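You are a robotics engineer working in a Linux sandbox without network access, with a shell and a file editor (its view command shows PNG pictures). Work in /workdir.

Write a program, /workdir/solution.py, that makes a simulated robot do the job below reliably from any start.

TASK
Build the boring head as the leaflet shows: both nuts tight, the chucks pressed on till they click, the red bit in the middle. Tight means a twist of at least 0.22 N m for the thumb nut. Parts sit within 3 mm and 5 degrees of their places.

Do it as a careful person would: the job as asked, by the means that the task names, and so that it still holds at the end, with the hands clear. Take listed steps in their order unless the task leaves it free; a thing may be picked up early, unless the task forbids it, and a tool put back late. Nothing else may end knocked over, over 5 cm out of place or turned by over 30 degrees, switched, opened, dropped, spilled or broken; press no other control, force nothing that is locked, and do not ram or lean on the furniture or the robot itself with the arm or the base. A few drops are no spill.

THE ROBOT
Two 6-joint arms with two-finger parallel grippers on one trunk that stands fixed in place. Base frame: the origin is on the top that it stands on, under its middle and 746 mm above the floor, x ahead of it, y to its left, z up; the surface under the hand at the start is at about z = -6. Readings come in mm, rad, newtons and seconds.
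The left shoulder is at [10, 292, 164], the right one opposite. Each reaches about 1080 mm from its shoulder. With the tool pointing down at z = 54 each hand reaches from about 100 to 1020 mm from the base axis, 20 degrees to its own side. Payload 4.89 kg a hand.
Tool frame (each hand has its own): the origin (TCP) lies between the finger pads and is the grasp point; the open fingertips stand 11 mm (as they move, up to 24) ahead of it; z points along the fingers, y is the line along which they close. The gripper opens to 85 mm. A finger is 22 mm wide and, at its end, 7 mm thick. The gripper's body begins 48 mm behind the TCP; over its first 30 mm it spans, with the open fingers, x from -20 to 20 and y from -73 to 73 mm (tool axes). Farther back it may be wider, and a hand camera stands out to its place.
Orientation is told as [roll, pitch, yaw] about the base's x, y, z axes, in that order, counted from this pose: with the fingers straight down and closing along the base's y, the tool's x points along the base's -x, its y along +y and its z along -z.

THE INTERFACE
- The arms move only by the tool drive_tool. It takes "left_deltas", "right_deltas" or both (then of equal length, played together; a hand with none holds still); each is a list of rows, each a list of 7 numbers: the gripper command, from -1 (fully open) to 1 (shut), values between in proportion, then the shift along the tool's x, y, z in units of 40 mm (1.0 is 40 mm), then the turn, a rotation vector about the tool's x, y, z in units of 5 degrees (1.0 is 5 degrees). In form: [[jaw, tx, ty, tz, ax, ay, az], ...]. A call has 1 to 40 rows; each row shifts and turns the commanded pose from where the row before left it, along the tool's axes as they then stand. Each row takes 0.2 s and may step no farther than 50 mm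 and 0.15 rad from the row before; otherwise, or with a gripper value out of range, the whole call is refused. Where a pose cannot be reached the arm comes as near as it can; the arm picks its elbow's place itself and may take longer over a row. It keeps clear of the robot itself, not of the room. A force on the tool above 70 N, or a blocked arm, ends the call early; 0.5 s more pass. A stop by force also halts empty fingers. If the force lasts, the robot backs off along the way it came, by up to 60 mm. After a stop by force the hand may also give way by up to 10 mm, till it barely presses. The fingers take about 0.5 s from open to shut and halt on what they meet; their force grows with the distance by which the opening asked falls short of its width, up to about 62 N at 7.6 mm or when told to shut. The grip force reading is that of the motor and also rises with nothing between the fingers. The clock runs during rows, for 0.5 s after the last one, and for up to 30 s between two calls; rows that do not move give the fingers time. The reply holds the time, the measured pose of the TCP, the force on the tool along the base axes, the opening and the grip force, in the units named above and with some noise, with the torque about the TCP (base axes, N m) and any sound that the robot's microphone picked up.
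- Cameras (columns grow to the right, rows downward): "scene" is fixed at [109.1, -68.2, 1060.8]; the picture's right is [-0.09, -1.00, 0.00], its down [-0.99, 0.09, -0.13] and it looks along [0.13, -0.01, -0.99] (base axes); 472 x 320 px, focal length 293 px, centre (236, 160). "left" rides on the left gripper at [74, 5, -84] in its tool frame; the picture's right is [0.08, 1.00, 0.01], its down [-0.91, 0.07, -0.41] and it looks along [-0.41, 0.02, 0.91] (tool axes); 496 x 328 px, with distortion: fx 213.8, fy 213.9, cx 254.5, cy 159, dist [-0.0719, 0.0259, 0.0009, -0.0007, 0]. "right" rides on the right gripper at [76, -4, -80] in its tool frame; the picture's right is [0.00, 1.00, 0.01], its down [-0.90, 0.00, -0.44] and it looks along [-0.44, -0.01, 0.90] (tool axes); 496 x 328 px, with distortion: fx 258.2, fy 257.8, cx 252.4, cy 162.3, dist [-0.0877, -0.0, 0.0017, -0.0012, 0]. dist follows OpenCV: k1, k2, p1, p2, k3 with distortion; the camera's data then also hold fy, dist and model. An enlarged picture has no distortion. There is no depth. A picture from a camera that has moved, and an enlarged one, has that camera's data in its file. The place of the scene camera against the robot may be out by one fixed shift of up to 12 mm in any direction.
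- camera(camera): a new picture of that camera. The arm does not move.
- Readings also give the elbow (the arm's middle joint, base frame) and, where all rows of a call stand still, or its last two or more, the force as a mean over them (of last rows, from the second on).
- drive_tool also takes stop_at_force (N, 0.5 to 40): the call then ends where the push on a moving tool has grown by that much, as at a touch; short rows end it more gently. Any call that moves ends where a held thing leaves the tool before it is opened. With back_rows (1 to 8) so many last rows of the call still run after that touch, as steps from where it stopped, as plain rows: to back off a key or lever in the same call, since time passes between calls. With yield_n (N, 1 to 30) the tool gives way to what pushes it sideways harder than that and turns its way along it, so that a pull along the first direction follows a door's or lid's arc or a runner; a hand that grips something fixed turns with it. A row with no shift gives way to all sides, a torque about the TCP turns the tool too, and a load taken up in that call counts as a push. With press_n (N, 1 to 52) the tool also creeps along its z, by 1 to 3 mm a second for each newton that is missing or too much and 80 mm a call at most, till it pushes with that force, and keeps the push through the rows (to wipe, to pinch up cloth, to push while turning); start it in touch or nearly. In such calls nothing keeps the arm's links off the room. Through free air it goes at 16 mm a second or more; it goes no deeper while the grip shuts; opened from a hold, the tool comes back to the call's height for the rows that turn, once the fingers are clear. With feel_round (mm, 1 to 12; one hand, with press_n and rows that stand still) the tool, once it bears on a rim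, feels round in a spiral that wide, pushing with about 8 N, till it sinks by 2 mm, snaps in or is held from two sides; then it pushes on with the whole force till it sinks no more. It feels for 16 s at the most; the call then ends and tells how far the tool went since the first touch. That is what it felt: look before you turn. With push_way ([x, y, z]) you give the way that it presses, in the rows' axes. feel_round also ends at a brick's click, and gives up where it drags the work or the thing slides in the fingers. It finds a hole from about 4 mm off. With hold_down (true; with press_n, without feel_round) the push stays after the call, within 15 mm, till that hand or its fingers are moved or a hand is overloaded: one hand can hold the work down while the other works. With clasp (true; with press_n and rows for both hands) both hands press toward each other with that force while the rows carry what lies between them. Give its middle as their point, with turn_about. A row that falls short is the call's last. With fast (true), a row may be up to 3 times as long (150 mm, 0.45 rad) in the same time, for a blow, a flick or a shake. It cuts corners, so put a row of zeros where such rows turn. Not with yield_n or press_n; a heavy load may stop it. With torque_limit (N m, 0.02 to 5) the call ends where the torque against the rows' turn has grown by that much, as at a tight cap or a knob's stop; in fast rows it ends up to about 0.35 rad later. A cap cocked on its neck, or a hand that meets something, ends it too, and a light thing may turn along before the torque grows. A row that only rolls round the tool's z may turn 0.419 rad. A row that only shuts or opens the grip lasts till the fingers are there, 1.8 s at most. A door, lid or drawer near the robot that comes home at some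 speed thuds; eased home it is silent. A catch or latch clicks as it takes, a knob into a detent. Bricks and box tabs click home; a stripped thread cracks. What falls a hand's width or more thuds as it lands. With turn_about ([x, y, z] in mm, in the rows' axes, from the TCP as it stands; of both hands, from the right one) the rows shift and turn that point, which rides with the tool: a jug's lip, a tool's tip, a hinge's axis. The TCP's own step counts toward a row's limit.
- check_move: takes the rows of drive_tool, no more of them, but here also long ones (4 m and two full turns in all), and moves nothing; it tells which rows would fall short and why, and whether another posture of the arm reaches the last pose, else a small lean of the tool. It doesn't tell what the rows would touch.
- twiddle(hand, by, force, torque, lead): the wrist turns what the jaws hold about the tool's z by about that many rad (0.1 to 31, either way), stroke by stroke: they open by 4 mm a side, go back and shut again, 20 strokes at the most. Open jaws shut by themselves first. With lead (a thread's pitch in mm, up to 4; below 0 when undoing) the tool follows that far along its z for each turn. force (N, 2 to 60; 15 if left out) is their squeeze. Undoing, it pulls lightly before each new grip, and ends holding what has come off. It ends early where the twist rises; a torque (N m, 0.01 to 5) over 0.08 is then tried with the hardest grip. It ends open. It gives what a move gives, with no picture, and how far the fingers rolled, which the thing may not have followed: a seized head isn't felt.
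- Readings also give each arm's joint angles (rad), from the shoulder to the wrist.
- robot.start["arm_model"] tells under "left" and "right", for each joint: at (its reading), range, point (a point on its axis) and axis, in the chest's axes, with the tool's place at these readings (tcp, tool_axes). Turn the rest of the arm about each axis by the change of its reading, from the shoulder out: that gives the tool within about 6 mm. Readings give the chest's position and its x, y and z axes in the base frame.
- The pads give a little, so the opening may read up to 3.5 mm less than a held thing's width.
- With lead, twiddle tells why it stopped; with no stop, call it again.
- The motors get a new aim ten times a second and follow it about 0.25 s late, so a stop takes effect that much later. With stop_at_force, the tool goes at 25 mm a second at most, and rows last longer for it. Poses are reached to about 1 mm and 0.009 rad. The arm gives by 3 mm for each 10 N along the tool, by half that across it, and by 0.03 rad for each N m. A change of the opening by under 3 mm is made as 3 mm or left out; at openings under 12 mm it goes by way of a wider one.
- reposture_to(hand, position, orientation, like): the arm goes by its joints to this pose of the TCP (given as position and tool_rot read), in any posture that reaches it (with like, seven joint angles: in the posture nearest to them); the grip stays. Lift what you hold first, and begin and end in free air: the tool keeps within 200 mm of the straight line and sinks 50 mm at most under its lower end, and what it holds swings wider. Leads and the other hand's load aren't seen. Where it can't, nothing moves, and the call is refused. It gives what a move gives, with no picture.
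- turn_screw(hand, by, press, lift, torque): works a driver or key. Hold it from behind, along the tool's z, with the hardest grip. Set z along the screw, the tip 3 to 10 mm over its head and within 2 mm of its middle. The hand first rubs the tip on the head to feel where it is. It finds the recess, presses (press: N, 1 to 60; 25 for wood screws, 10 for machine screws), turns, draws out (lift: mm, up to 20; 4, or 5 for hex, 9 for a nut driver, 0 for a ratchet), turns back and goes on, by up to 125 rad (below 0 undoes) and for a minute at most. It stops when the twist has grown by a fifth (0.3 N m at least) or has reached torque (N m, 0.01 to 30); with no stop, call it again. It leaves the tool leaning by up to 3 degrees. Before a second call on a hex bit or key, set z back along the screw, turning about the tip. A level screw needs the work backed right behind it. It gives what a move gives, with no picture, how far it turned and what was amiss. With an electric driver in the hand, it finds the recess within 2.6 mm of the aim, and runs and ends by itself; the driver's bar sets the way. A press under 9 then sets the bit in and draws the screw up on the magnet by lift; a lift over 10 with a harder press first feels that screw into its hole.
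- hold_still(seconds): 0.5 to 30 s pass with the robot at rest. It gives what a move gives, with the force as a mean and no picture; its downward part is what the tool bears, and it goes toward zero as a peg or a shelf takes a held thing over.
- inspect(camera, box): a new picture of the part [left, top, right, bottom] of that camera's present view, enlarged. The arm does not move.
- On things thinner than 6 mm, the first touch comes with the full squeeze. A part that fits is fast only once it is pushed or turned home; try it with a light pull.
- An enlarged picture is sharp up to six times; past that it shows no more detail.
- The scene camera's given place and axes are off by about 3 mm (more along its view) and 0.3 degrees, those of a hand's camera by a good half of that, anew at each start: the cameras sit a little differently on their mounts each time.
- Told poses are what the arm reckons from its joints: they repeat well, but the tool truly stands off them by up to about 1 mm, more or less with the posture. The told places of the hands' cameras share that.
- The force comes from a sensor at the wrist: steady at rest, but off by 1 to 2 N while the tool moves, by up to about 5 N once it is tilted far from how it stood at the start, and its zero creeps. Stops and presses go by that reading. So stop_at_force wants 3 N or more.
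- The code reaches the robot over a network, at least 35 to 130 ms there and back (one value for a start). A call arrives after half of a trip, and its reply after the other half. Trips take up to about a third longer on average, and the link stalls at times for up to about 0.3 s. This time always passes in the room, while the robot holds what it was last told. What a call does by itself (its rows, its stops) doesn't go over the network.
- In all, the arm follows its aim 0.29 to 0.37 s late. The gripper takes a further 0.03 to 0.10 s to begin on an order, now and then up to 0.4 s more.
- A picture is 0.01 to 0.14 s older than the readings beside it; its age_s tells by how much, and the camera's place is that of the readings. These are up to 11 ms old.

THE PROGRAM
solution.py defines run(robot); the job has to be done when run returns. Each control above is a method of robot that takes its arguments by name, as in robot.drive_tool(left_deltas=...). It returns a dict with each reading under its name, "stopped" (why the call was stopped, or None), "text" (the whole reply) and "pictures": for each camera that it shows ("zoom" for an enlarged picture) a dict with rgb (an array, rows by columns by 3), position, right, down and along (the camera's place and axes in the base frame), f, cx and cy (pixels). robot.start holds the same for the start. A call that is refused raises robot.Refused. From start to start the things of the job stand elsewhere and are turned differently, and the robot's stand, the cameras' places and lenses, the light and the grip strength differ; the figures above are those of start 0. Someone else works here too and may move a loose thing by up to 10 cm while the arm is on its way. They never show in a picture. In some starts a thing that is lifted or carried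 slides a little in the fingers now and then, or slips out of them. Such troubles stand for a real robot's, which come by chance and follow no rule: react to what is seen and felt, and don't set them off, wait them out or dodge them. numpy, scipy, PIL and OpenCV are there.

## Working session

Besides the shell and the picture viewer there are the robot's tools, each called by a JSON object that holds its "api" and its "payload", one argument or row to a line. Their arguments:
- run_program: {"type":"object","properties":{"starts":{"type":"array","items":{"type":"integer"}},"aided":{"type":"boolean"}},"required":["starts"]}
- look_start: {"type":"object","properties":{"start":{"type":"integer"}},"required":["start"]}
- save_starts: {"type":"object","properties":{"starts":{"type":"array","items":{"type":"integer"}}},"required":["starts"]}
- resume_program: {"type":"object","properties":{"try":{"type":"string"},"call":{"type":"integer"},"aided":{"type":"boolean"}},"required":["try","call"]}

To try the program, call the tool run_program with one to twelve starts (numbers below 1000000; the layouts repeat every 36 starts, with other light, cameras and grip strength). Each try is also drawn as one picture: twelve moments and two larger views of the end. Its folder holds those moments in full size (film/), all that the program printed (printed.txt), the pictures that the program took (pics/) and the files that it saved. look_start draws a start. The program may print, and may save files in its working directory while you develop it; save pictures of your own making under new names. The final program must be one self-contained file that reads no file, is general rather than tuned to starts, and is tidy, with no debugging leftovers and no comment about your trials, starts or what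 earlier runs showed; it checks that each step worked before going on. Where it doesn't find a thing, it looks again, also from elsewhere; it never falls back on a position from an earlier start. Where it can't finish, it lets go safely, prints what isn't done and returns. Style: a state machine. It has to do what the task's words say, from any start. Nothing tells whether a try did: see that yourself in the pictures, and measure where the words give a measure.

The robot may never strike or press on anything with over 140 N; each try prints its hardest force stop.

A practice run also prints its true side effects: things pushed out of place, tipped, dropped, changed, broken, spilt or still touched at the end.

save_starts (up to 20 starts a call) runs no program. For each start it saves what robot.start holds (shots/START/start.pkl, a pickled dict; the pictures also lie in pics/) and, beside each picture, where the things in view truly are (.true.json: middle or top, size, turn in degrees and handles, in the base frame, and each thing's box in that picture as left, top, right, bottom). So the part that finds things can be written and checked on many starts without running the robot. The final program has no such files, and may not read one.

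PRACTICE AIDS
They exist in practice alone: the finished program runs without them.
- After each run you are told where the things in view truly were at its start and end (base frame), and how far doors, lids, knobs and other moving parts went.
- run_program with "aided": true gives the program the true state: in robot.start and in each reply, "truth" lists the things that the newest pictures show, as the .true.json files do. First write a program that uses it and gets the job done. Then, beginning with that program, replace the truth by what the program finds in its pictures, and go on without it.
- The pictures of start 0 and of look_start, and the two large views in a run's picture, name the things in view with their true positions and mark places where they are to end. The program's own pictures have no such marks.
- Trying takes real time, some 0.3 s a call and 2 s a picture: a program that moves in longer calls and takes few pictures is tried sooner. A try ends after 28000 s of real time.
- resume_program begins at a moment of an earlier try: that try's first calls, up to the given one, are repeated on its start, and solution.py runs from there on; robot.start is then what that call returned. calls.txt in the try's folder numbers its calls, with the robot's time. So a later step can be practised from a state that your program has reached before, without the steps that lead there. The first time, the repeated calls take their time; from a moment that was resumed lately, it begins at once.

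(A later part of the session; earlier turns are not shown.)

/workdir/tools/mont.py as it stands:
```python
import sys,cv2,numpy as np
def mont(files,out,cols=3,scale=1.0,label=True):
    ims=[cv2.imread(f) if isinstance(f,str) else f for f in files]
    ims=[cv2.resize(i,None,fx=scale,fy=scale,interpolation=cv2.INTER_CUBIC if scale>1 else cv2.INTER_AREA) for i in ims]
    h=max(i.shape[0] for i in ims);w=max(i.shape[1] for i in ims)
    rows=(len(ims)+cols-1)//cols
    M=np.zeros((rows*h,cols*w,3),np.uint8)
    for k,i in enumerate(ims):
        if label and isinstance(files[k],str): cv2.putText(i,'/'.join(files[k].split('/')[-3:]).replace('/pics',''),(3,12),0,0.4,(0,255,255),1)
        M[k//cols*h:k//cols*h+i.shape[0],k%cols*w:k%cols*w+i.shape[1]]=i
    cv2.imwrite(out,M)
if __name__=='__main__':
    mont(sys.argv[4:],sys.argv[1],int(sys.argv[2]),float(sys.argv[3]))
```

```bash
cd /workdir; ls -ld --time-style=full-iso runs/*/log.pkl; d=$(ls -d runs/*start0 | tail -1); grep . $d/printed.txt | grep -E "reach|stop| l -?0.2 " | cut -c1-300
```

```text
-rw-r--r-- 1 agent agent 23171623 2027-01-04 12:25:44.155510680 +0000 runs/005_start0/log.pkl
-rw-r--r-- 1 agent agent 23171623 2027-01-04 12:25:37.859510379 +0000 runs/005_start36/log.pkl
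-rw-r--r-- 1 agent agent 23171623 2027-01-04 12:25:43.471510647 +0000 runs/005_start72/log.pkl
14.8 r go err [-7.1  -4.35  0.13] [ 0.2   0.4  86.98] p[277.3 -88.6 144.4] F[ 0.1 -0.2 -0.4] T[0.04 0.04 0.01] o85.2 g0.0  ['right hand out of reach, approached as far as the arm can: row 13 (row 13: joint 6 at its end (1 is at the shoulder); short by 1.0 mm and 0.14 rad)']
15.9 r go err [-8.88  5.07 -0.07] [ 0.34  0.23 26.98] p[277.3 -87.6 144.2] F[-0.2 -0.2 -0.7] T[ 0.03 -0.02 -0.01] o85.2 g0.0  ['right hand out of reach, approached as far as the arm can: row 1 (row 1: joint 6 at its end (1 is at the shoulder); short by 3.0 mm and 0.122 rad)']
17.0 r go err [-33.28  -4.46  63.1 ] [ 17.5    6.03 145.76] p[276.3 -86.8 144. ] F[-0.1  0.  -0.6] T[ 0.02 -0.02  0.  ] o85.2 g0.0  ['right hand out of reach, approached as far as the arm can: row 1 (row 1: joint 6 at its end (1 is at the shoulder); short by 4.0 mm and 0.14 rad)']
18.2 r go err [63.85 -4.14 53.32] [-57.05 -16.38 136.68] p[275.4 -86.1 143.9] F[ 0.3  0.1 -0.8] T[0.01 0.04 0.01] o85.2 g0.1  ['right hand out of reach, approached as far as the arm can: row 1 (row 1: joint 6 at its end (1 is at the shoulder); short by 4.0 mm and 0.122 rad)']
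20.4 r go err [-107.58  117.31   58.54] [ 17.38   6.35 145.54] p[275.3 -86.4 174.4] F[ 0.3  0.2 -0.8] T[-0.02  0.04 -0.02] o85.2 g0.2  ['right hand out of reach, approached as far as the arm can: row 1 (row 1: joint 6 at its end (1 is at the shoulder); short by 10.0 mm and 0.14 rad)']
22.5 r go err [-38.48 118.11  91.43] [-25.94  -6.76 144.29] p[274.5 -85.6 204.2] F[-0.3  0.1 -0.9] T[ 0.01 -0.05  0.  ] o85.2 g0.0  ['right hand out of reach, approached as far as the arm can: row 1 (row 1: joint 6 at its end (1 is at the shoulder); short by 8.0 mm and 0.122 rad)']
31.0 r go err [ 65.49 -25.23  25.57] [ 10.48 -14.68 -38.76] p[ 281.8 -228.3  123.6] F[ 0.5  0.6 -1. ] T[-0.04  0.06 -0.01] o85.2 g0.1  ["right hand out of reach, approached as far as the arm can: row 5 (row 5: the arm would meet the robot's body; short by 9.0 mm and 0.087 rad)"]
37.4 r go err [9.02 0.31 4.13] [-0.23 -4.21  0.14] p[ 186.  -243.4  118.9] F[ 0.2 -0.1  0.2] T[ 0.03  0.02 -0.01] o85.2 g0.1  ["right hand out of reach, approached as far as the arm can: row 5 (row 5: the arm would meet the robot's body; short by 10.0 mm and 0.07 rad)"]
39.7 r go err [-8.02 36.27 28.43] [ 1.94 -3.27 58.66] p[ 187.5 -250.5  143.2] F[-0.3  0.   0.1] T[ 0.   -0.01  0.  ] o85.2 g0.1  ["right hand out of reach, approached as far as the arm can: row 2 (row 2: the arm would meet the robot's body; short by 4.0 mm and 0.07 rad)"]
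41.7 r go err [91.39 -6.13 62.57] [  2.66 -28.51  -9.3 ] p[ 171.7 -249.2  162.6] F[0.2 0.1 0. ] T[-0.01  0.04  0.01] o85.2 g0.0  ["right hand out of reach, approached as far as the arm can: row 1 (row 1: the arm would meet the robot's body; short by 7.0 mm and 0.035 rad)"]
53.4 r go err [19.74 52.69 25.07] [16.02 -5.76 -0.1 ] p[ 144.6 -158.7  126.1] F[-0.6 -0.2 -1.6] T[ 0.07 -0.07 -0.01] o85.2 g0.0  ["right hand out of reach, approached as far as the arm can: row 2 (row 2: the arm would meet the robot's body; short by 8.0 mm and 0.035 rad)"]
81.6 r go err [57.49 13.67 19.37] [ -7.96 -11.12  29.72] p[ 213.8 -289.4  137.4] F[ 1.2  0.6 -0.2] T[-0.06  0.15 -0.06] o85.2 g0.0  ["right hand out of reach, approached as far as the arm can: row 6 (row 6: the arm would meet the robot's body; short by 5.0 mm and 0.052 rad)"]
83.9 r go err [-74.98 100.01  19.04] [ 7.83 43.05 25.61] p[ 227.9 -307.7  164.9] F[0.3 0.8 0.2] T[-0.09  0.06 -0.05] o85.2 g0.1  ["right hand out of reach, approached as far as the arm can: row 2 (row 2: the arm would meet the robot's body; short by 14.0 mm and 0.105 rad)"]
86.0 r go err [-4.38 85.41 44.03] [-0.2   8.07 22.38] p[ 228.6 -322.3  186.8] F[ 0.2  0.7 -0.1] T[-0.08  0.03 -0.03] o85.2 g0.1  ["right hand out of reach, approached as far as the arm can: row 1 (row 1: the arm would meet the robot's body; short by 12.0 mm and 0.052 rad)"]
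91.4 r go err [108.89  26.37  36.87] [-14.74 -21.25  56.18] p[ 245.2 -380.7  164.9] F[0.6 0.2 0.7] T[ 0.01  0.11 -0.03] o85.2 g0.0  ["right hand out of reach, approached as far as the arm can: row 2 (row 2: the arm would meet the robot's body; short by 4.0 mm and 0.035 rad)"]
122.9 l 0.2 p[379.8 249.8 200. ] F[ 0.1  0.1 -0.5] T[-0.02  0.   -0.01] o85.2 g0.1  
123.9 l 0.2 p[380.6 250.6 200. ] F[-0.3 -0.3 -0.2] T[ 0.04 -0.06 -0.01] o85.2 g0.0  
124.9 l 0.2 p[380.3 250.4 200. ] F[-0.3 -0.4  0.1] T[ 0.04 -0.05 -0.02] o85.2 g0.0  
125.8 l 0.2 p[380.3 250.4 199.9] F[-0.5 -0.5  0.2] T[ 0.06 -0.08 -0.01] o85.2 g0.2  
126.8 l 0.2 p[380.3 250.4 199.9] F[-0.5 -0.4  0.1] T[ 0.04 -0.08 -0.02] o85.2 g0.1  
127.8 l 0.2 p[381.5 251.4 199.7] F[-0.9  0.1 -0.2] T[-0.04 -0.13 -0.02] o85.2 g0.1  
128.8 l 0.2 p[381.5 251.4 199.7] F[-0.8  0.1  0. ] T[-0.04 -0.11 -0.02] o85.2 g0.0  
129.8 l 0.2 p[381.5 251.4 199.7] F[-1.1 -0.1  0.1] T[-0.01 -0.16 -0.01] o85.2 g0.0  
130.8 l -0.2 p[381.5 251.4 199.7] F[-1.   0.1 -0.1] T[-0.03 -0.15 -0.02] o85.2 g0.2  
131.7 l -0.2 p[381.5 251.4 199.7] F[-0.9  0.2 -0.4] T[-0.04 -0.13 -0.02] o85.2 g0.0  
132.7 l -0.2 p[381.5 251.4 199.7] F[-0.7  0.  -0.1] T[-0.01 -0.12 -0.02] o85.2 g0.0  
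133.7 l -0.2 p[380.7 250.5 199.8] F[0.2 0.1 0.2] T[-0.01  0.02 -0.02] o85.2 g0.0  
134.7 l -0.2 p[380.8 250.5 199.8] F[ 0.2 -0.3  0.3] T[ 0.04  0.03 -0.02] o85.2 g0.0  
135.6 l -0.2 p[380.8 250.5 199.8] F[ 0.4 -0.3  0.3] T[ 0.04  0.06 -0.02] o85.2 g0.2  
136.6 l -0.2 p[380.8 250.5 199.8] F[ 0.2 -0.2  0.4] T[ 0.03  0.03 -0.03] o85.2 g0.1  
137.6 l -0.2 p[379.7 249.6 199.9] F[0.1 0.  0.1] T[ 0.    0.01 -0.01] o85.2 g0.0  
```

```bash
cd /workdir; cat > tools/showlog.py <<'E'
import sys,pickle,cv2,numpy as np
sys.path.insert(0,'tools')
from mont import mont
log=pickle.load(open(sys.argv[1],'rb'))
idx=eval(sys.argv[4]) if len(sys.argv)>4 else range(len(log))
ims=[]
for i in idx:
    e=log[i];im=np.ascontiguousarray(e['pic']['rgb'][:,:,::-1]);cv2.putText(im,f"{i} {e['name']}",(3,20),0,.7,(0,0,255),2);ims.append(im)
mont(ims,'out/a.png',int(sys.argv[2]),float(sys.argv[3]))
E
python3 tools/showlog.py runs/005_start36/log.pkl 7 0.55
```

```text
(no output)
```

View /workdir/out/a.png

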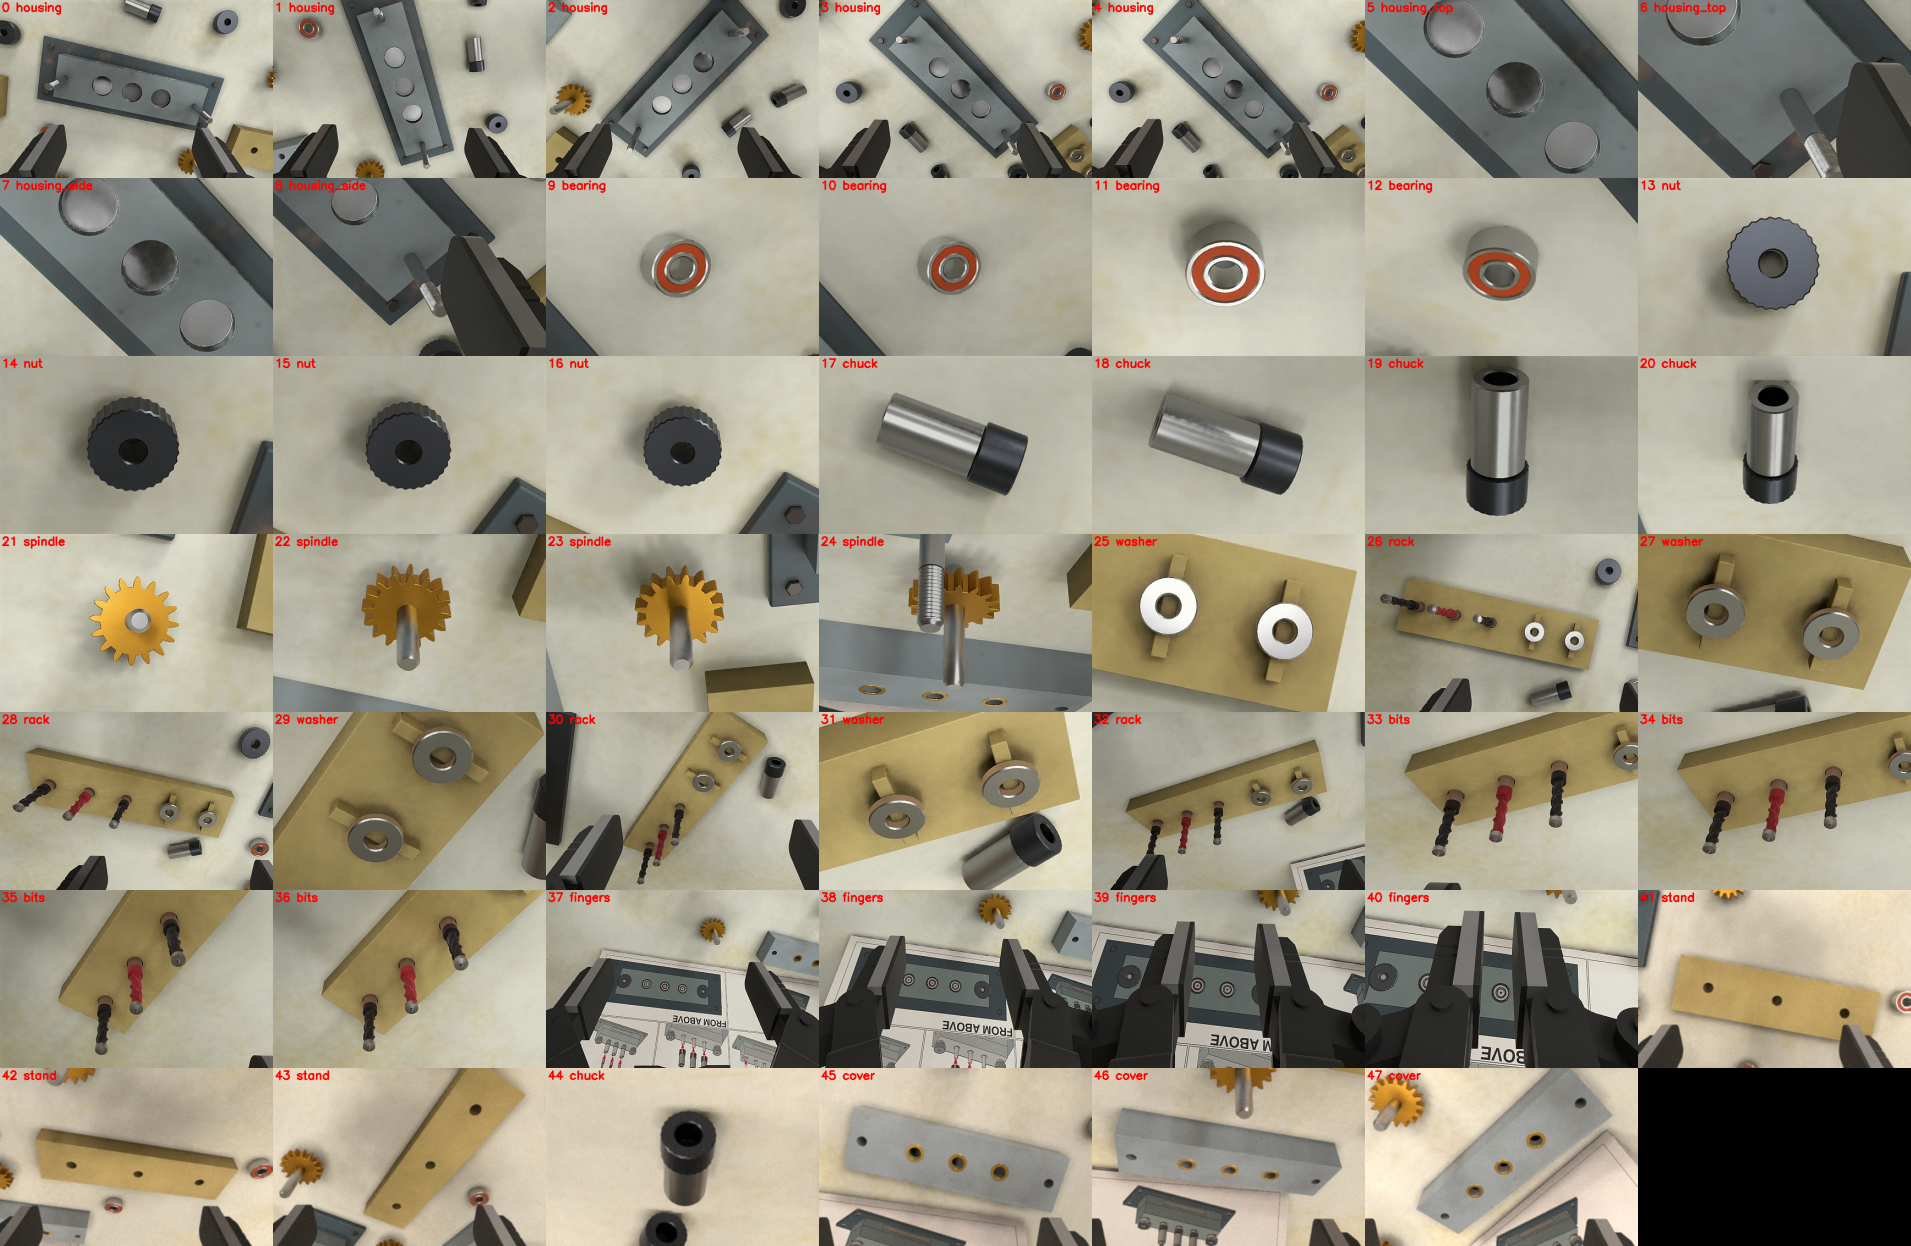

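```bash
cd /workdir; mkdir -p src; cat > src/10_geometry.py <<'E'
# ---------------------------------------------------------------- geometry

X, Y, Z = np.eye(3)
TOOL_DOWN = np.diag([-1.0, 1.0, -1.0])


def unit(v):
    v = np.asarray(v, float)
    return v / np.maximum(norm(v, axis=-1, keepdims=True), 1e-9)


def turn(axis, angle):
    return Rotation.from_rotvec(np.asarray(axis, float) * angle).as_matrix()


def rotvec(R):
    return Rotation.from_matrix(R).as_rotvec()


def swing(a, b):
    """The least rotation that takes direction a to direction b."""
    c = np.cross(a, b)
    return turn(unit(c), np.arctan2(norm(c), a @ b))


def angle_between(a, b):
    return float(np.arctan2(norm(np.cross(a, b)), a @ b))


def wrap(a, period=2 * np.pi):
    return (a + period / 2) % period - period / 2


def heading(v):
    return float(np.arctan2(v[1], v[0]))


def tool_axes(yaw, pitch=0.0, roll=0.0):
    """Fingers down, leant sideways by roll, about the closing line by pitch, then turned by yaw."""
    return turn(Z, yaw) @ turn(Y, pitch) @ turn(X, roll) @ TOOL_DOWN


class Pose:
    def __init__(self, p=(0, 0, 0), R=np.eye(3)):
        self.p, self.R = np.array(p, float), np.array(R, float)

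    def __mul__(self, other):
        return Pose(self.p + self.R @ other.p, self.R @ other.R)

    def inv(self):
        return Pose(-self.R.T @ self.p, self.R.T)

    def out(self, points):
        return np.asarray(points, float) @ self.R.T + self.p

    def into(self, points):
        return (np.asarray(points, float) - self.p) @ self.R

    def shifted(self, d):
        return Pose(self.p + d, self.R)

    @property
    def z(self):
        return self.R[:, 2]


class Solid(NamedTuple):
    """An upright box (half sizes a, b), tube or gear (radius a), or a ring drawn on a face."""
    form: str
    a: float
    b: float
    z0: float
    z1: float
    x: float = 0.0
    y: float = 0.0

    def scaled(self, s):
        return Solid(self.form, *(s * v for v in self[1:]))

    def distance(self, P):
        x, y = P[..., 0] - self.x, P[..., 1] - self.y
        gaps = [np.maximum(self.z0 - P[..., 2], P[..., 2] - self.z1)]
        if self.form == "box":
            gaps += [np.abs(x) - self.a, np.abs(y) - self.b]
        else:
            gaps += [np.hypot(x, y) - self.a]
        gaps = np.array(gaps)
        return norm(np.maximum(gaps, 0), axis=0) + np.minimum(gaps.max(0), 0)

    def hides(self, P, eye, grow=-0.25):
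        """Which of the points this solid hides from the eye."""
        o, d = P - [self.x, self.y, (self.z0 + self.z1) / 2], eye - P + 1e-9
        half = np.array([self.a, self.b, (self.z1 - self.z0) / 2]) + grow
        near, far = (-o - half * np.sign(d)) / d, (-o + half * np.sign(d)) / d
        if self.form != "box":
            a, b = (d[:, :2] ** 2).sum(1), (o[:, :2] * d[:, :2]).sum(1)
            root = np.sqrt(np.maximum(b * b - a * ((o[:, :2] ** 2).sum(1) - half[0] ** 2), 0))
            near[:, :2], far[:, :2] = ((-b - root) / a)[:, None], ((-b + root) / a)[:, None]
        return np.maximum(near.max(1), 0) < np.minimum(far.min(1), 1)

    def outline(self, eye, step):
        """Points and tangents along the edges that may show from the eye."""
        centre, lines, loops = np.array([self.x, self.y, 0.0]), [], []
        if self.form == "box":
            corners = centre + [[-self.a, -self.b, 0], [self.a, -self.b, 0], [self.a, self.b, 0], [-self.a, self.b, 0]]
            for c, d in zip(corners, np.roll(corners, 1, axis=0)):
                lines += [(c + Z * self.z1, d + Z * self.z1), (c + Z * self.z0, d + Z * self.z0),
                          (c + Z * self.z0, c + Z * self.z1)]
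        elif self.form == "gear":
            face = self.z1 if eye[2] > self.z0 else self.z0
            flanks = [[[r * np.cos(t + side * h), r * np.sin(t + side * h), face]
                       for r, h in ((self.b, TOOTH_ROOT), (self.a, TOOTH_TIP))]
                      for t in np.arange(TEETH) * TOOTH for side in (-1, 1)]
            lines += [(np.array(c), np.array(d)) for c, d in flanks]
        else:
            n = int(np.clip(2 * np.pi * self.a / step, 12, 90))
            t = np.arange(n) * 2 * np.pi / n
            radial = np.c_[np.cos(t), np.sin(t), 0 * t]
            for z in {self.z0, self.z1}:
                loops.append((centre + self.a * radial + Z * z, np.cross(Z, radial)))
            away = np.hypot(*(eye - centre)[:2])
            if self.form == "tube" and away > 1.2 * self.a:
                for side in (-1, 1):
                    t = heading(eye - centre) + side * np.arccos(self.a / away)
                    c = centre + self.a * np.array([np.cos(t), np.sin(t), 0])
                    lines.append((c + Z * self.z0, c + Z * self.z1))
        for c, d in lines:
            length = norm(d - c)
            n = int(np.clip(length / step, 1, 40))
            loops.append((c + np.outer((np.arange(n) + 0.5) / n, d - c), np.tile((d - c) / length, (n, 1))))
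        return np.vstack([p for p, _ in loops]), np.vstack([t for _, t in loops])


def box(length, width, z0, z1, x=0.0, y=0.0):
    return Solid("box", length / 2, width / 2, z0, z1, x, y)


def tube(diameter, z0, z1, x=0.0, y=0.0):
    return Solid("tube", diameter / 2, diameter / 2, z0, z1, x, y)


def ring(diameter, z, x=0.0, y=0.0):
    return Solid("ring", diameter / 2, diameter / 2, z, z, x, y)


E
cat > tools/measure.py <<'E'
import sys,pickle,cv2,numpy as np
from typing import NamedTuple
from numpy.linalg import norm
from scipy.spatial.transform import Rotation
from scipy import ndimage
sys.path.insert(0,'tools')
from mont import mont
np.set_printoptions(precision=2,suppress=True,linewidth=200)
TEETH=17;TOOTH=2*np.pi/TEETH;TOOTH_ROOT=0.11;TOOTH_TIP=0.035
exec(open('src/10_geometry.py').read())
class V:
    def __init__(s,e):
        p=e['pic'];s.e=e;s.tool=Pose(e['p'],e['R']);s.cam0=Pose(p['position'],np.array([p['right'],p['down'],p['along']]).T);s.f=p['f'];s.c=np.array([p['cx'],p['cy']])-.5
        s.rgb=p['rgb'];s.img=cv2.GaussianBlur(np.sqrt(s.rgb.astype(np.float32)+10),(0,0),.8);s.cal=np.zeros(6)
    def cam(s,cal=None):
        cal=s.cal if cal is None else cal
        return Pose(s.cam0.p+s.tool.R@cal[:3],turn(s.tool.R@cal[3:],.01)@s.cam0.R)
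    def proj(s,P,cal=None):
        c=s.cam(cal).into(P);return c[...,:2]/c[...,2:]*s.f+s.c
    def ground(s,uv,z):
        c=s.cam();d=c.R@np.r_[(np.array(uv)-s.c)/s.f,1];return c.p+d*(z-c.p[2])/d[2]
def ortho(v,pose,z,hx,hy,res):
    g=np.stack(np.meshgrid(np.arange(-hx,hx,res),np.arange(hy,-hy,-res)),-1);P=pose.out(np.dstack([g,np.full(g.shape[:2],z)]))
    uv=v.proj(P).astype(np.float32);return cv2.remap(v.rgb,uv[...,0],uv[...,1],cv2.INTER_CUBIC)[:,:,::-1].copy()
def tri(obs):
    A=np.zeros((3,3));b=np.zeros(3)
    for v,uv in obs:
        c=v.cam();d=unit(c.R@np.r_[(np.array(uv)-v.c)/v.f,1]);M=np.eye(3)-np.outer(d,d);A+=M;b+=M@c.p
    return np.linalg.solve(A,b)
def fit(views,model,par,free,cal=False,ranges=(12,8,5,3,3,2),occl=True,prior=None):
    par=dict(par);c0=views[0].cal.copy()
    x=np.r_[[par[k] for k in free],c0 if cal else []]
    def pts(x,v):
        p=dict(par,**dict(zip(free,x)));c=x[-6:] if cal else v.cal
        pose,sol=model(p,v);eye=pose.into(v.cam(c).p)
        o=[s.outline(eye,.001) for s in sol];P=np.vstack([a for a,b in o]);T=np.vstack([b for a,b in o])
        return pose,sol,eye,P,T,c
    for D in ranges:
        rows=[];dr=[]
        for v in views:
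            pose,sol,eye,P,T,c=pts(x,v);ok=np.ones(len(P),bool)
            for s in sol:
                if s.form!='ring':ok&=~s.hides(P,eye)
            W=pose.out(P)
            if occl:
              for sg in(-1,1):ok&=~box(26,60,-70,13,0,sg*(v.e['open']/2+29)).hides(v.tool.into(W),v.tool.into(v.cam(c).p),1.5)
            u=v.proj(W,c);t=unit(v.proj(pose.out(P+.01*T),c)-u);n=np.c_[-t[:,1],t[:,0]]
            h,w=v.img.shape[:2];ok&=(u[:,0]>3)&(u[:,0]<w-4)&(u[:,1]>3)&(u[:,1]<h-4)
            J=[]
            for k in range(len(x)):
                x2=x.copy();x2[k]+=1e-3;po,_,_,P2,_,c2=pts(x2,v);J.append(((v.proj(po.out(P2),c2)-u)*n).sum(1)/1e-3)
            J=np.array(J).T[ok];u=u[ok];n=n[ok];d=np.arange(-D-1,D+1.01,.5)
            q=(u[:,None]+d[None,:,None]*n[:,None]).astype(np.float32);pr=cv2.remap(v.img,q[...,0],q[...,1],cv2.INTER_CUBIC,borderMode=cv2.BORDER_REPLICATE)
            E=norm(pr[:,2:]-pr[:,:-2],axis=2);a,b,cc=E[:,:-2],E[:,1:-1],E[:,2:];pk=(b>a)&(b>=cc)
            pos=d[2:-2]+np.where(pk,.25*(a-cc)/np.minimum(a-2*b+cc,-1e-6),0);st=pk*b**2/(b**2+.15**2)
            rows.append((J,pos,st));dr.append(u)
        J=np.vstack([r[0] for r in rows]);pos=np.vstack([r[1] for r in rows]);st=np.vstack([r[2] for r in rows]);dx=np.zeros(len(x))
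        reg=np.r_[np.full(len(free),1e-2),[2,2,2,50,50,50] if cal else []];x0=np.r_[x[:len(free)],np.zeros(6) if cal else []]
        for sg in np.geomspace(D/2,max(.8,D/6),12):
            w=st*np.exp(-.5*((pos-(J@dx)[:,None])/sg)**2);S=w.sum(1);m=(w*pos).sum(1)/(S+1e-9);W=S/(S+.3)
            dx=np.linalg.solve(J.T@(J*W[:,None])+np.diag(reg),J.T@(W*m)+reg*(x0-x))
        x=x+dx
    par.update(zip(free,x))
    if cal:
        for v in views:v.cal=x[-6:].copy()
    ims=[]
    for v,u in zip(views,dr):
        im=cv2.resize(v.rgb[:,:,::-1],None,fx=2,fy=2,interpolation=cv2.INTER_CUBIC)
        for a in u:cv2.circle(im,tuple(np.round((a*2+.5)*16).astype(int)),12,(0,255,0),-1,cv2.LINE_AA,4)
        ims.append(im)
    print({k:round(float(par[k]),2) for k in free},'cal',x[-6:] if cal else '', 'score %.2f'%W.mean())
    return par,ims
def load(f): return [V(e) for e in pickle.load(open(f,'rb'))]
def P4(p): return Pose([p['x'],p['y'],p['z']],turn(Z,np.radians(p.get('yaw',0)))@turn(Y,np.radians(p.get('tilt',0))))
def grid(im,hx,hy,res,st=10):
    for x in np.arange(-(hx//st)*st,hx,st):
        cv2.line(im,(int((x+hx)/res),0),(int((x+hx)/res),9999),(0,255,0) if x%50 else (0,0,255),1)
    for y in np.arange(-(hy//st)*st,hy,st):
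        cv2.line(im,(0,int((hy-y)/res)),(9999,int((hy-y)/res)),(0,255,0) if y%50 else (0,0,255),1)
    return im
E
cat > tools/m1.py <<'E'
exec(open('tools/measure.py').read())
L=load('runs/005_start36/log.pkl')
ims=[]
for i,P,z,hx,hy in((0,(278,-90,80),20,130,45),(1,(278,-90,80),20,130,45),(26,(280,-365,80),12,130,45),(28,(280,-365,80),12,130,45),(41,(360,160,80),12,130,45),(42,(360,160,80),12,130,45)):
    ims.append(grid(ortho(L[i],P4(dict(x=P[0],y=P[1],z=0,yaw=P[2])),z,hx,hy,.3),hx,hy,.3))
mont(ims,'out/a.png',2,1)
E
python3 tools/m1.py; python3 - <<'E'
import sys,pickle,numpy as np
sys.path.insert(0,'/workdir/tools')
from mont import mont
log=pickle.load(open('/workdir/runs/005_start36/log.pkl','rb'))
mont([log[i]['pic']['rgb'][:,:,::-1].copy() for i in (7,11,21,24,31,33)],'/workdir/out/b.png',3,1.2)
E
```

```text
(no output)
```

View /workdir/out/a.png

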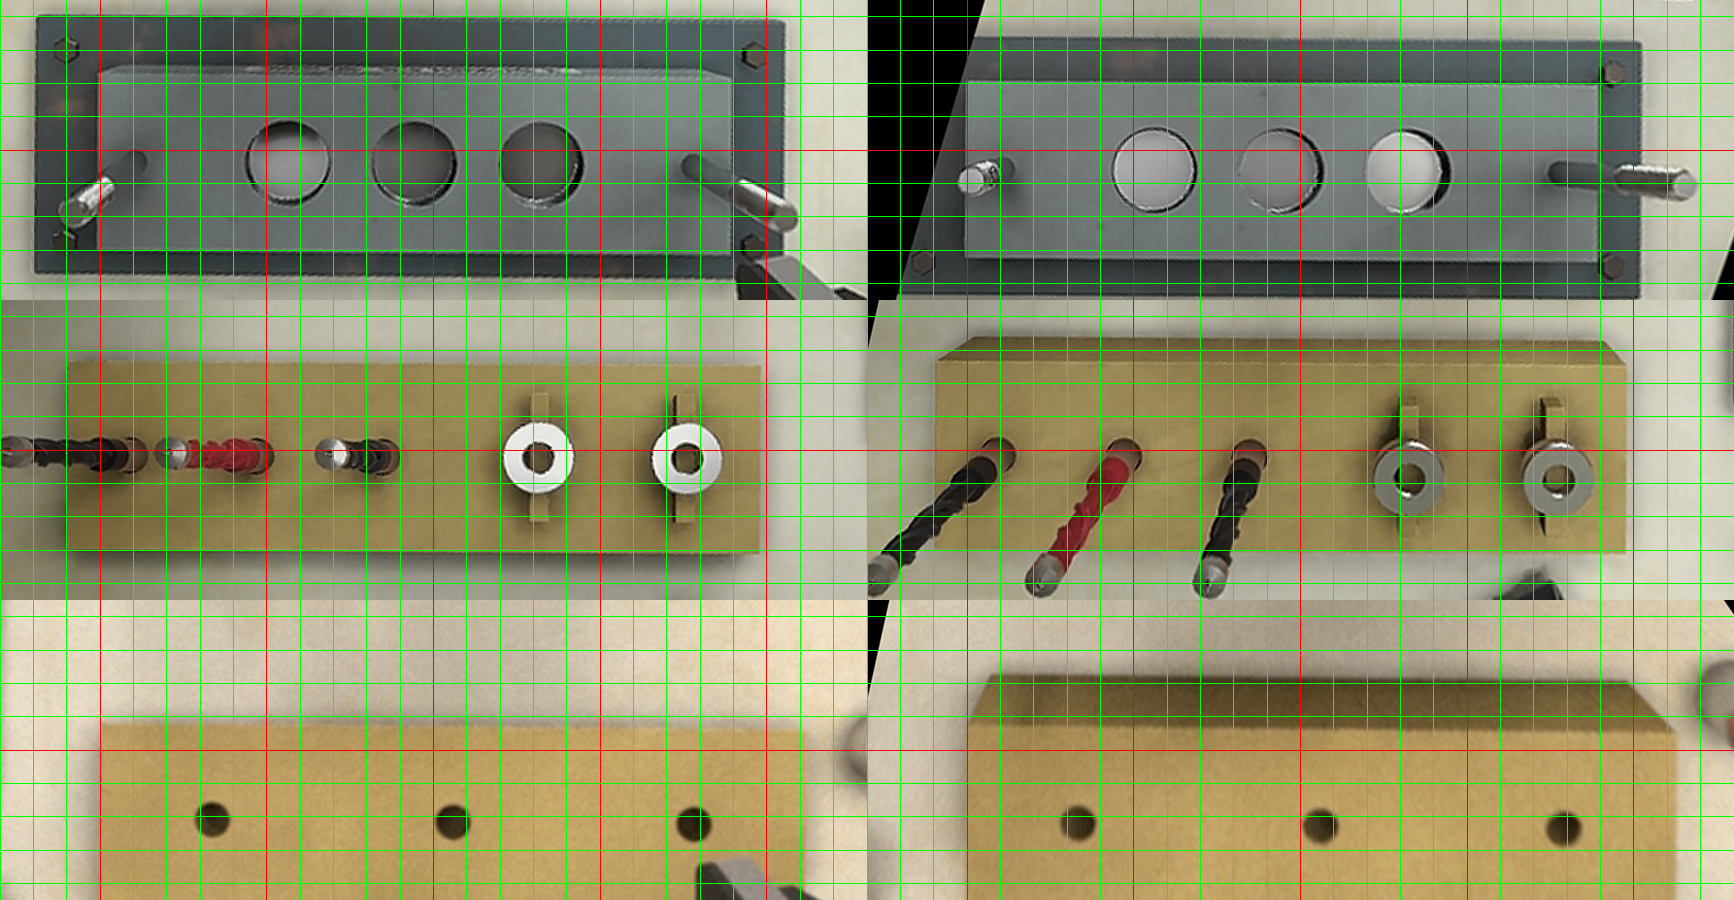

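View /workdir/out/b.png

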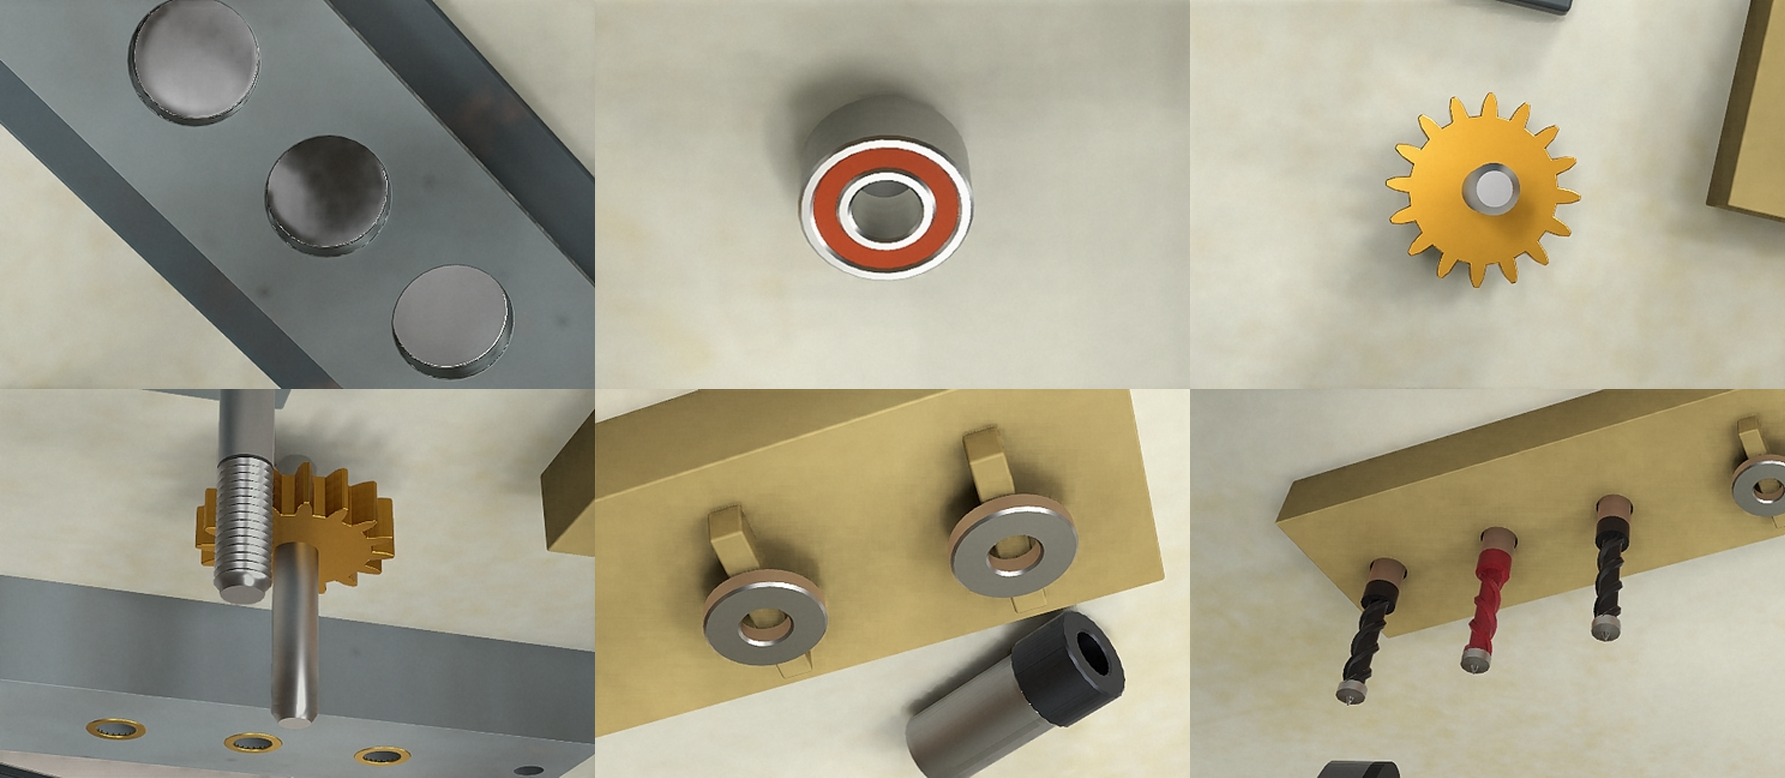

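```bash
cd /workdir; sed -i 's/TEETH=17/TEETH=16/' tools/measure.py; cat > tools/m2.py <<'E'
exec(open('tools/measure.py').read())
for st in (0,72,36):
  L=load(f'runs/005_start{st}/log.pkl');print('==',st)
  def housing(p,v): return P4(p),[box(p['L'],p['W'],-p['h'],0),box(p['PL'],p['PW'],-p['H'],-p['h'])]+[ring(p['d'],0,k*p['pitch']) for k in(-1,0,1)]+[tube(p['sd'],0,p['sh']-1.4,k*p['sx']) for k in(-1,1)]+[tube(p['td'],p['sh']-3,p['sh'],k*p['sx']) for k in(-1,1)]
  p=dict(x=281,y=-96.5,z=20,yaw=79.6,L=190,W=53,h=19,H=26,PL=248,PW=85,d=25.4,pitch=38,sd=8,sh=52,sx=83,td=5.5)
  p,ims=fit(L[:5],housing,p,['x','y','z','yaw','PL','PW'],cal=True)
  for v in L[:41]:v.cal=L[0].cal
  p,ims=fit(L[:9]+[L[24]],housing,p,['sh'],ranges=(25,15,8))
  p,ims=fit(L[:9]+[L[24]],housing,p,list(p),cal=True,ranges=(6,4,3,2))
  for v in L[:41]:v.cal=L[0].cal
  out=[ims[0],ims[9]]
  def bearing(p,v): return P4(p),[tube(p['D'],-p['h'],-.7),ring(p['a'],0),ring(p['b'],0),ring(p['c'],-.7)]
  p=dict(x=353,y=-212,z=5,D=24.8,h=10.6,a=20.8,b=13.7,c=10)
  p,ims=fit(L[9:13],bearing,p,['x','y','z']);p,ims=fit(L[9:13],bearing,p,list(p),ranges=(4,3,2));out+=[ims[2]]
  def nut(p,v): return P4(p),[tube(p['D'],-p['h'],0),ring(p['a'],0)]
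  p=dict(x=217,y=-252,z=9,D=28,h=15,a=9)
  p,ims=fit(L[13:17],nut,p,['x','y','z']);p,ims=fit(L[13:17],nut,p,list(p),ranges=(20,8,4,3,2));out+=[ims[3]]
  def chuck(p,v): return P4(p),[tube(p['D'],-22,-22+p['a']),tube(p['d'],-22+p['a'],-22+p['L']),ring(p['b'],-22+p['L'])]
  p=dict(x=180,y=-86,z=3,yaw=-108,tilt=93,D=20,d=17,a=14,L=44,b=10.5)
  p,ims=fit(L[17:21],chuck,p,['x','y','z','yaw']);p,ims=fit(L[17:21],chuck,p,list(p),ranges=(8,4,3,2));out+=[ims[2]]
  def sp(p,v): return P4(p),[Solid('gear',p['a'],p['b'],-9,0),tube(p['d'],0,p['h']-1.5),tube(p['td'],p['h']-3,p['h'])]
  p=dict(x=388,y=-1,z=10,yaw=-2,a=21.1,b=16.5,d=9.5,h=43,td=6.5)
  p,ims=fit(L[21:25],sp,p,['x','y','z','yaw','h']);p,ims=fit(L[21:25],sp,p,['x','y','z','yaw','h','d','td'],ranges=(8,4,3,2));out+=[ims[0],ims[3]]
  def rack(p,v): return P4(p),[box(p['L'],p['W'],-p['h'],0)]+[s for x in(p['w1'],p['w2']) for s in(box(p['rw'],p['rl'],0,p['rh'],x),tube(p['wd'],p['rh'],p['rh']+p['wh'],x),ring(p['wi'],p['rh']+p['wh'],x))]+[s for k in(-1,0,1) for s in(tube(p['bd'],0,p['bh'],p['b']+k*p['bp']),tube(p['td'],p['th']-3.5,p['th'],p['b']+k*p['bp']))]
  p=dict(x=282,y=-371,z=12,yaw=79.6,L=208,W=57,h=18,w1=38,w2=81,rw=5,rl=38,rh=7,wd=21,wh=3.6,wi=9,bd=9.4,bh=16,b=-46,bp=38,td=8,th=48)
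  p,ims=fit(L[25:37],rack,p,['x','y','z','yaw']);p,ims=fit(L[25:37],rack,p,list(p),ranges=(10,8,4,3,2));out+=[ims[6],ims[8]]
  def fing(p,v):
    w=v.e['open']+p['dw'];t=np.interp(w,[0,10,25,40,55,70,85],[23.8,24,23.8,22.3,19.9,16,10.7])+p['z']
    return v.tool,[box(p['W'],p['T'],t-p['L'],t,p['x'],p['y']+k*(w+p['T'])/2) for k in(-1,1)]
  p=dict(x=0,y=0,z=0,dw=0,W=22,T=4,L=37.5)
  p,ims=fit(L[37:41],fing,p,list(p),occl=False);out+=[ims[1],ims[3]]
  def cover(p,v): return P4(p),[box(p['L'],p['W'],-p['h'],0)]+[ring(p[d],0,k*38) for k in(-1,0,1) for d in'ab']+[ring(p['c'],0,k*p['sx']) for k in(-1,1)]
  p=dict(x=490,y=-6,z=22,yaw=77,L=190,W=53,h=28.4,a=15.5,b=10.5,c=9,sx=83)
  p,ims=fit(L[45:48],cover,p,['x','y','z','yaw'],cal=True);p,ims=fit(L[45:48],cover,p,list(p),cal=True,ranges=(4,3,2));out+=[ims[1]]
  for v in L[41:]:v.cal=L[45].cal
  def stand(p,v): return P4(p),[box(p['L'],p['W'],-p['h'],0)]+[ring(p['d'],0,k*p['sx']) for k in(-1,0,1)]
  p=dict(x=382.5,y=162,z=12,yaw=79.5,L=210,W=60,h=18,d=10.5,sx=72)
  p,ims=fit(L[41:44],stand,p,list(p))
mont(out,'out/a.png',4,.5)
E
python3 tools/m2.py
```

```text
== 0
{'x': 282.07, 'y': -95.75, 'z': 21.54, 'yaw': 79.5, 'PL': 244.27, 'PW': 83.54} cal [ 0.43  0.88 -0.02 -0.62  0.56 -0.12] score 0.69
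{'sh': 48.44} cal  score 0.78
{'x': 282.1, 'y': -95.89, 'z': 22.07, 'yaw': 79.56, 'L': 189.9, 'W': 52.98, 'h': 22.07, 'H': 26.61, 'PL': 247.45, 'PW': 85.57, 'd': 25.53, 'pitch': 38.04, 'sd': 7.52, 'sh': 47.65, 'sx': 83.73, 'td': 5.92} cal [ 2.04  1.77  0.16 -0.17 -0.05 -0.14] score 0.74
{'x': 352.39, 'y': -211.97, 'z': 5.32} cal  score 0.51
{'x': 352.44, 'y': -211.91, 'z': 5.06, 'D': 24.68, 'h': 11.1, 'a': 21.45, 'b': 13.04, 'c': 9.91} cal  score 0.60
{'x': 216.89, 'y': -252.08, 'z': 8.16} cal  score 0.59
{'x': 216.95, 'y': -251.8, 'z': 7.89, 'D': 27.64, 'h': 14.33, 'a': 8.37} cal  score 0.61
{'x': 179.98, 'y': -86.46, 'z': 3.22, 'yaw': -108.12} cal  score 0.59
{'x': 179.87, 'y': -86.81, 'z': 3.12, 'yaw': -108.23, 'tilt': 91.53, 'D': 19.65, 'd': 17.05, 'a': 13.71, 'L': 43.59, 'b': 9.81} cal  score 0.66
{'x': 388.58, 'y': -1.22, 'z': 11.1, 'yaw': -2.07, 'h': 42.1} cal  score 0.60
{'x': 388.58, 'y': -1.22, 'z': 11.15, 'yaw': -2.06, 'h': 42.05, 'd': 9.51, 'td': 6.54} cal  score 0.60
{'x': 281.73, 'y': -370.38, 'z': 12.36, 'yaw': 79.38} cal  score 0.61
{'x': 281.94, 'y': -370.39, 'z': 12.37, 'yaw': 79.61, 'L': 209.36, 'W': 57.05, 'h': 18.71, 'w1': 38.17, 'w2': 81.02, 'rw': 5.45, 'rl': 37.77, 'rh': 6.64, 'wd': 20.66, 'wh': 3.66, 'wi': 8.55, 'bd': 9.54, 'bh': 14.36, 'b': -47.5, 'bp': 38.16, 'td': 7.36, 'th': 48.76} cal  score 0.71
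{'x': 0.19, 'y': 0.09, 'z': -3.62, 'dw': 0.14, 'W': 21.9, 'T': 3.27, 'L': 34.14} cal  score 0.65
{'x': 489.71, 'y': -6.4, 'z': 22.05, 'yaw': 77.02} cal [ 2.09 -0.1  -0.5  -0.18 -0.04  0.17] score 0.72
{'x': 489.72, 'y': -6.39, 'z': 22.01, 'yaw': 77.03, 'L': 189.7, 'W': 53.08, 'h': 28.29, 'a': 15.85, 'b': 10.54, 'c': 8.37, 'sx': 83.57} cal [ 2.35 -0.05 -0.4  -0.16 -0.15  0.17] score 0.75
{'x': 380.29, 'y': 160.77, 'z': 12.32, 'yaw': 79.5, 'L': 208.84, 'W': 56.86, 'h': 18.44, 'd': 10.26, 'sx': 71.2} cal  score 0.76
== 72
{'x': 282.62, 'y': -95.28, 'z': 13.87, 'yaw': 79.38, 'PL': 247.37, 'PW': 85.07} cal [-0.99  0.35  0.21  0.32  0.67  0.1 ] score 0.59
{'sh': 50.48} cal  score 0.67
{'x': 282.44, 'y': -95.16, 'z': 15.92, 'yaw': 79.1, 'L': 188.3, 'W': 52.96, 'h': 21.2, 'H': 26.32, 'PL': 244.89, 'PW': 84.27, 'd': 24.91, 'pitch': 37.6, 'sd': 6.99, 'sh': 48.1, 'sx': 82.63, 'td': 6.34} cal [-2.83  0.4   2.33  0.17  1.11  0.37] score 0.63
{'x': 353.68, 'y': -211.41, 'z': 2.26} cal  score 0.44
{'x': 353.43, 'y': -211.69, 'z': 2.72, 'D': 23.97, 'h': 10.9, 'a': 20.61, 'b': 12.87, 'c': 9.65} cal  score 0.54
{'x': 217.48, 'y': -251.78, 'z': 5.95} cal  score 0.47
{'x': 215.77, 'y': -252.2, 'z': 9.0, 'D': 26.71, 'h': 9.57, 'a': 8.38} cal  score 0.62
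{'x': 180.48, 'y': -85.68, 'z': 0.68, 'yaw': -107.44} cal  score 0.42
{'x': 180.01, 'y': -87.59, 'z': 0.95, 'yaw': -108.42, 'tilt': 92.54, 'D': 19.13, 'd': 16.32, 'a': 12.17, 'L': 41.99, 'b': 10.45} cal  score 0.57
{'x': 387.1, 'y': -0.91, 'z': 10.76, 'yaw': -2.29, 'h': 41.01} cal  score 0.52
{'x': 387.08, 'y': -0.92, 'z': 10.76, 'yaw': -2.29, 'h': 41.06, 'd': 9.3, 'td': 6.31} cal  score 0.52
{'x': 281.84, 'y': -370.8, 'z': 10.96, 'yaw': 79.22} cal  score 0.48
{'x': 281.72, 'y': -368.5, 'z': 12.35, 'yaw': 79.31, 'L': 203.52, 'W': 54.62, 'h': 18.83, 'w1': 37.04, 'w2': 78.51, 'rw': 5.46, 'rl': 36.6, 'rh': 5.84, 'wd': 19.88, 'wh': 3.59, 'wi': 8.28, 'bd': 8.64, 'bh': 14.19, 'b': -46.76, 'bp': 36.71, 'td': 6.3, 'th': 45.99} cal  score 0.55
{'x': -1.68, 'y': 0.03, 'z': 1.04, 'dw': -0.08, 'W': 22.58, 'T': 5.35, 'L': 37.53} cal  score 0.49
{'x': 490.2, 'y': -5.79, 'z': 21.71, 'yaw': 76.93} cal [-1.3  -0.4   0.87 -0.25 -0.3   0.06] score 0.70
{'x': 490.19, 'y': -5.75, 'z': 21.69, 'yaw': 76.95, 'L': 190.07, 'W': 53.05, 'h': 28.39, 'a': 15.74, 'b': 10.39, 'c': 8.24, 'sx': 83.67} cal [-1.14 -0.31  0.52 -0.21 -0.3   0.08] score 0.74
{'x': 380.63, 'y': 161.5, 'z': 12.03, 'yaw': 79.48, 'L': 209.05, 'W': 56.64, 'h': 18.08, 'd': 10.04, 'sx': 71.37} cal  score 0.71
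== 36
{'x': 282.11, 'y': -95.36, 'z': 16.7, 'yaw': 79.66, 'PL': 246.99, 'PW': 85.29} cal [-2.25  1.3  -0.45 -0.11  0.52 -0.1 ] score 0.67
{'sh': 48.41} cal  score 0.75
{'x': 282.09, 'y': -95.28, 'z': 16.16, 'yaw': 79.56, 'L': 188.88, 'W': 52.79, 'h': 21.74, 'H': 28.59, 'PL': 245.83, 'PW': 84.93, 'd': 24.02, 'pitch': 36.97, 'sd': 7.42, 'sh': 47.18, 'sx': 83.23, 'td': 5.96} cal [-2.48  1.63  4.47  0.04  0.21  0.09] score 0.71
{'x': 353.56, 'y': -211.63, 'z': 2.87} cal  score 0.44
{'x': 353.19, 'y': -211.54, 'z': 2.8, 'D': 24.1, 'h': 10.32, 'a': 20.29, 'b': 13.47, 'c': 9.78} cal  score 0.46
{'x': 217.01, 'y': -251.93, 'z': 5.69} cal  score 0.53
{'x': 215.53, 'y': -252.23, 'z': 9.19, 'D': 26.72, 'h': 9.58, 'a': 8.21} cal  score 0.65
{'x': 180.65, 'y': -85.35, 'z': 0.52, 'yaw': -108.38} cal  score 0.48
{'x': 179.99, 'y': -87.29, 'z': 1.03, 'yaw': -108.64, 'tilt': 93.09, 'D': 18.58, 'd': 16.79, 'a': 13.13, 'L': 41.95, 'b': 9.73} cal  score 0.59
{'x': 387.09, 'y': -0.94, 'z': 10.88, 'yaw': -2.11, 'h': 40.7} cal  score 0.54
{'x': 387.08, 'y': -0.98, 'z': 10.87, 'yaw': -2.13, 'h': 40.72, 'd': 9.28, 'td': 6.42} cal  score 0.54
{'x': 282.2, 'y': -370.79, 'z': 10.34, 'yaw': 79.78} cal  score 0.54
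{'x': 281.52, 'y': -369.62, 'z': 11.8, 'yaw': 79.74, 'L': 204.62, 'W': 55.03, 'h': 18.63, 'w1': 37.65, 'w2': 79.37, 'rw': 5.28, 'rl': 36.19, 'rh': 6.53, 'wd': 19.87, 'wh': 3.16, 'wi': 8.49, 'bd': 8.59, 'bh': 16.81, 'b': -46.36, 'bp': 37.02, 'td': 5.37, 'th': 47.17} cal  score 0.62
{'x': -0.37, 'y': 0.13, 'z': 0.04, 'dw': -0.09, 'W': 23.4, 'T': 5.78, 'L': 36.75} cal  score 0.50
{'x': 490.28, 'y': -5.91, 'z': 22.99, 'yaw': 77.08} cal [ 0.09 -0.08  2.47  0.24 -0.22 -0.08] score 0.68
{'x': 490.25, 'y': -5.89, 'z': 22.97, 'yaw': 77.08, 'L': 190.12, 'W': 53.09, 'h': 28.38, 'a': 15.59, 'b': 10.29, 'c': 8.15, 'sx': 83.63} cal [ 0.25  0.12  2.13  0.31 -0.22 -0.04] score 0.72
{'x': 381.03, 'y': 161.19, 'z': 13.01, 'yaw': 79.55, 'L': 209.07, 'W': 56.94, 'h': 18.42, 'd': 9.95, 'sx': 71.35} cal  score 0.74
```

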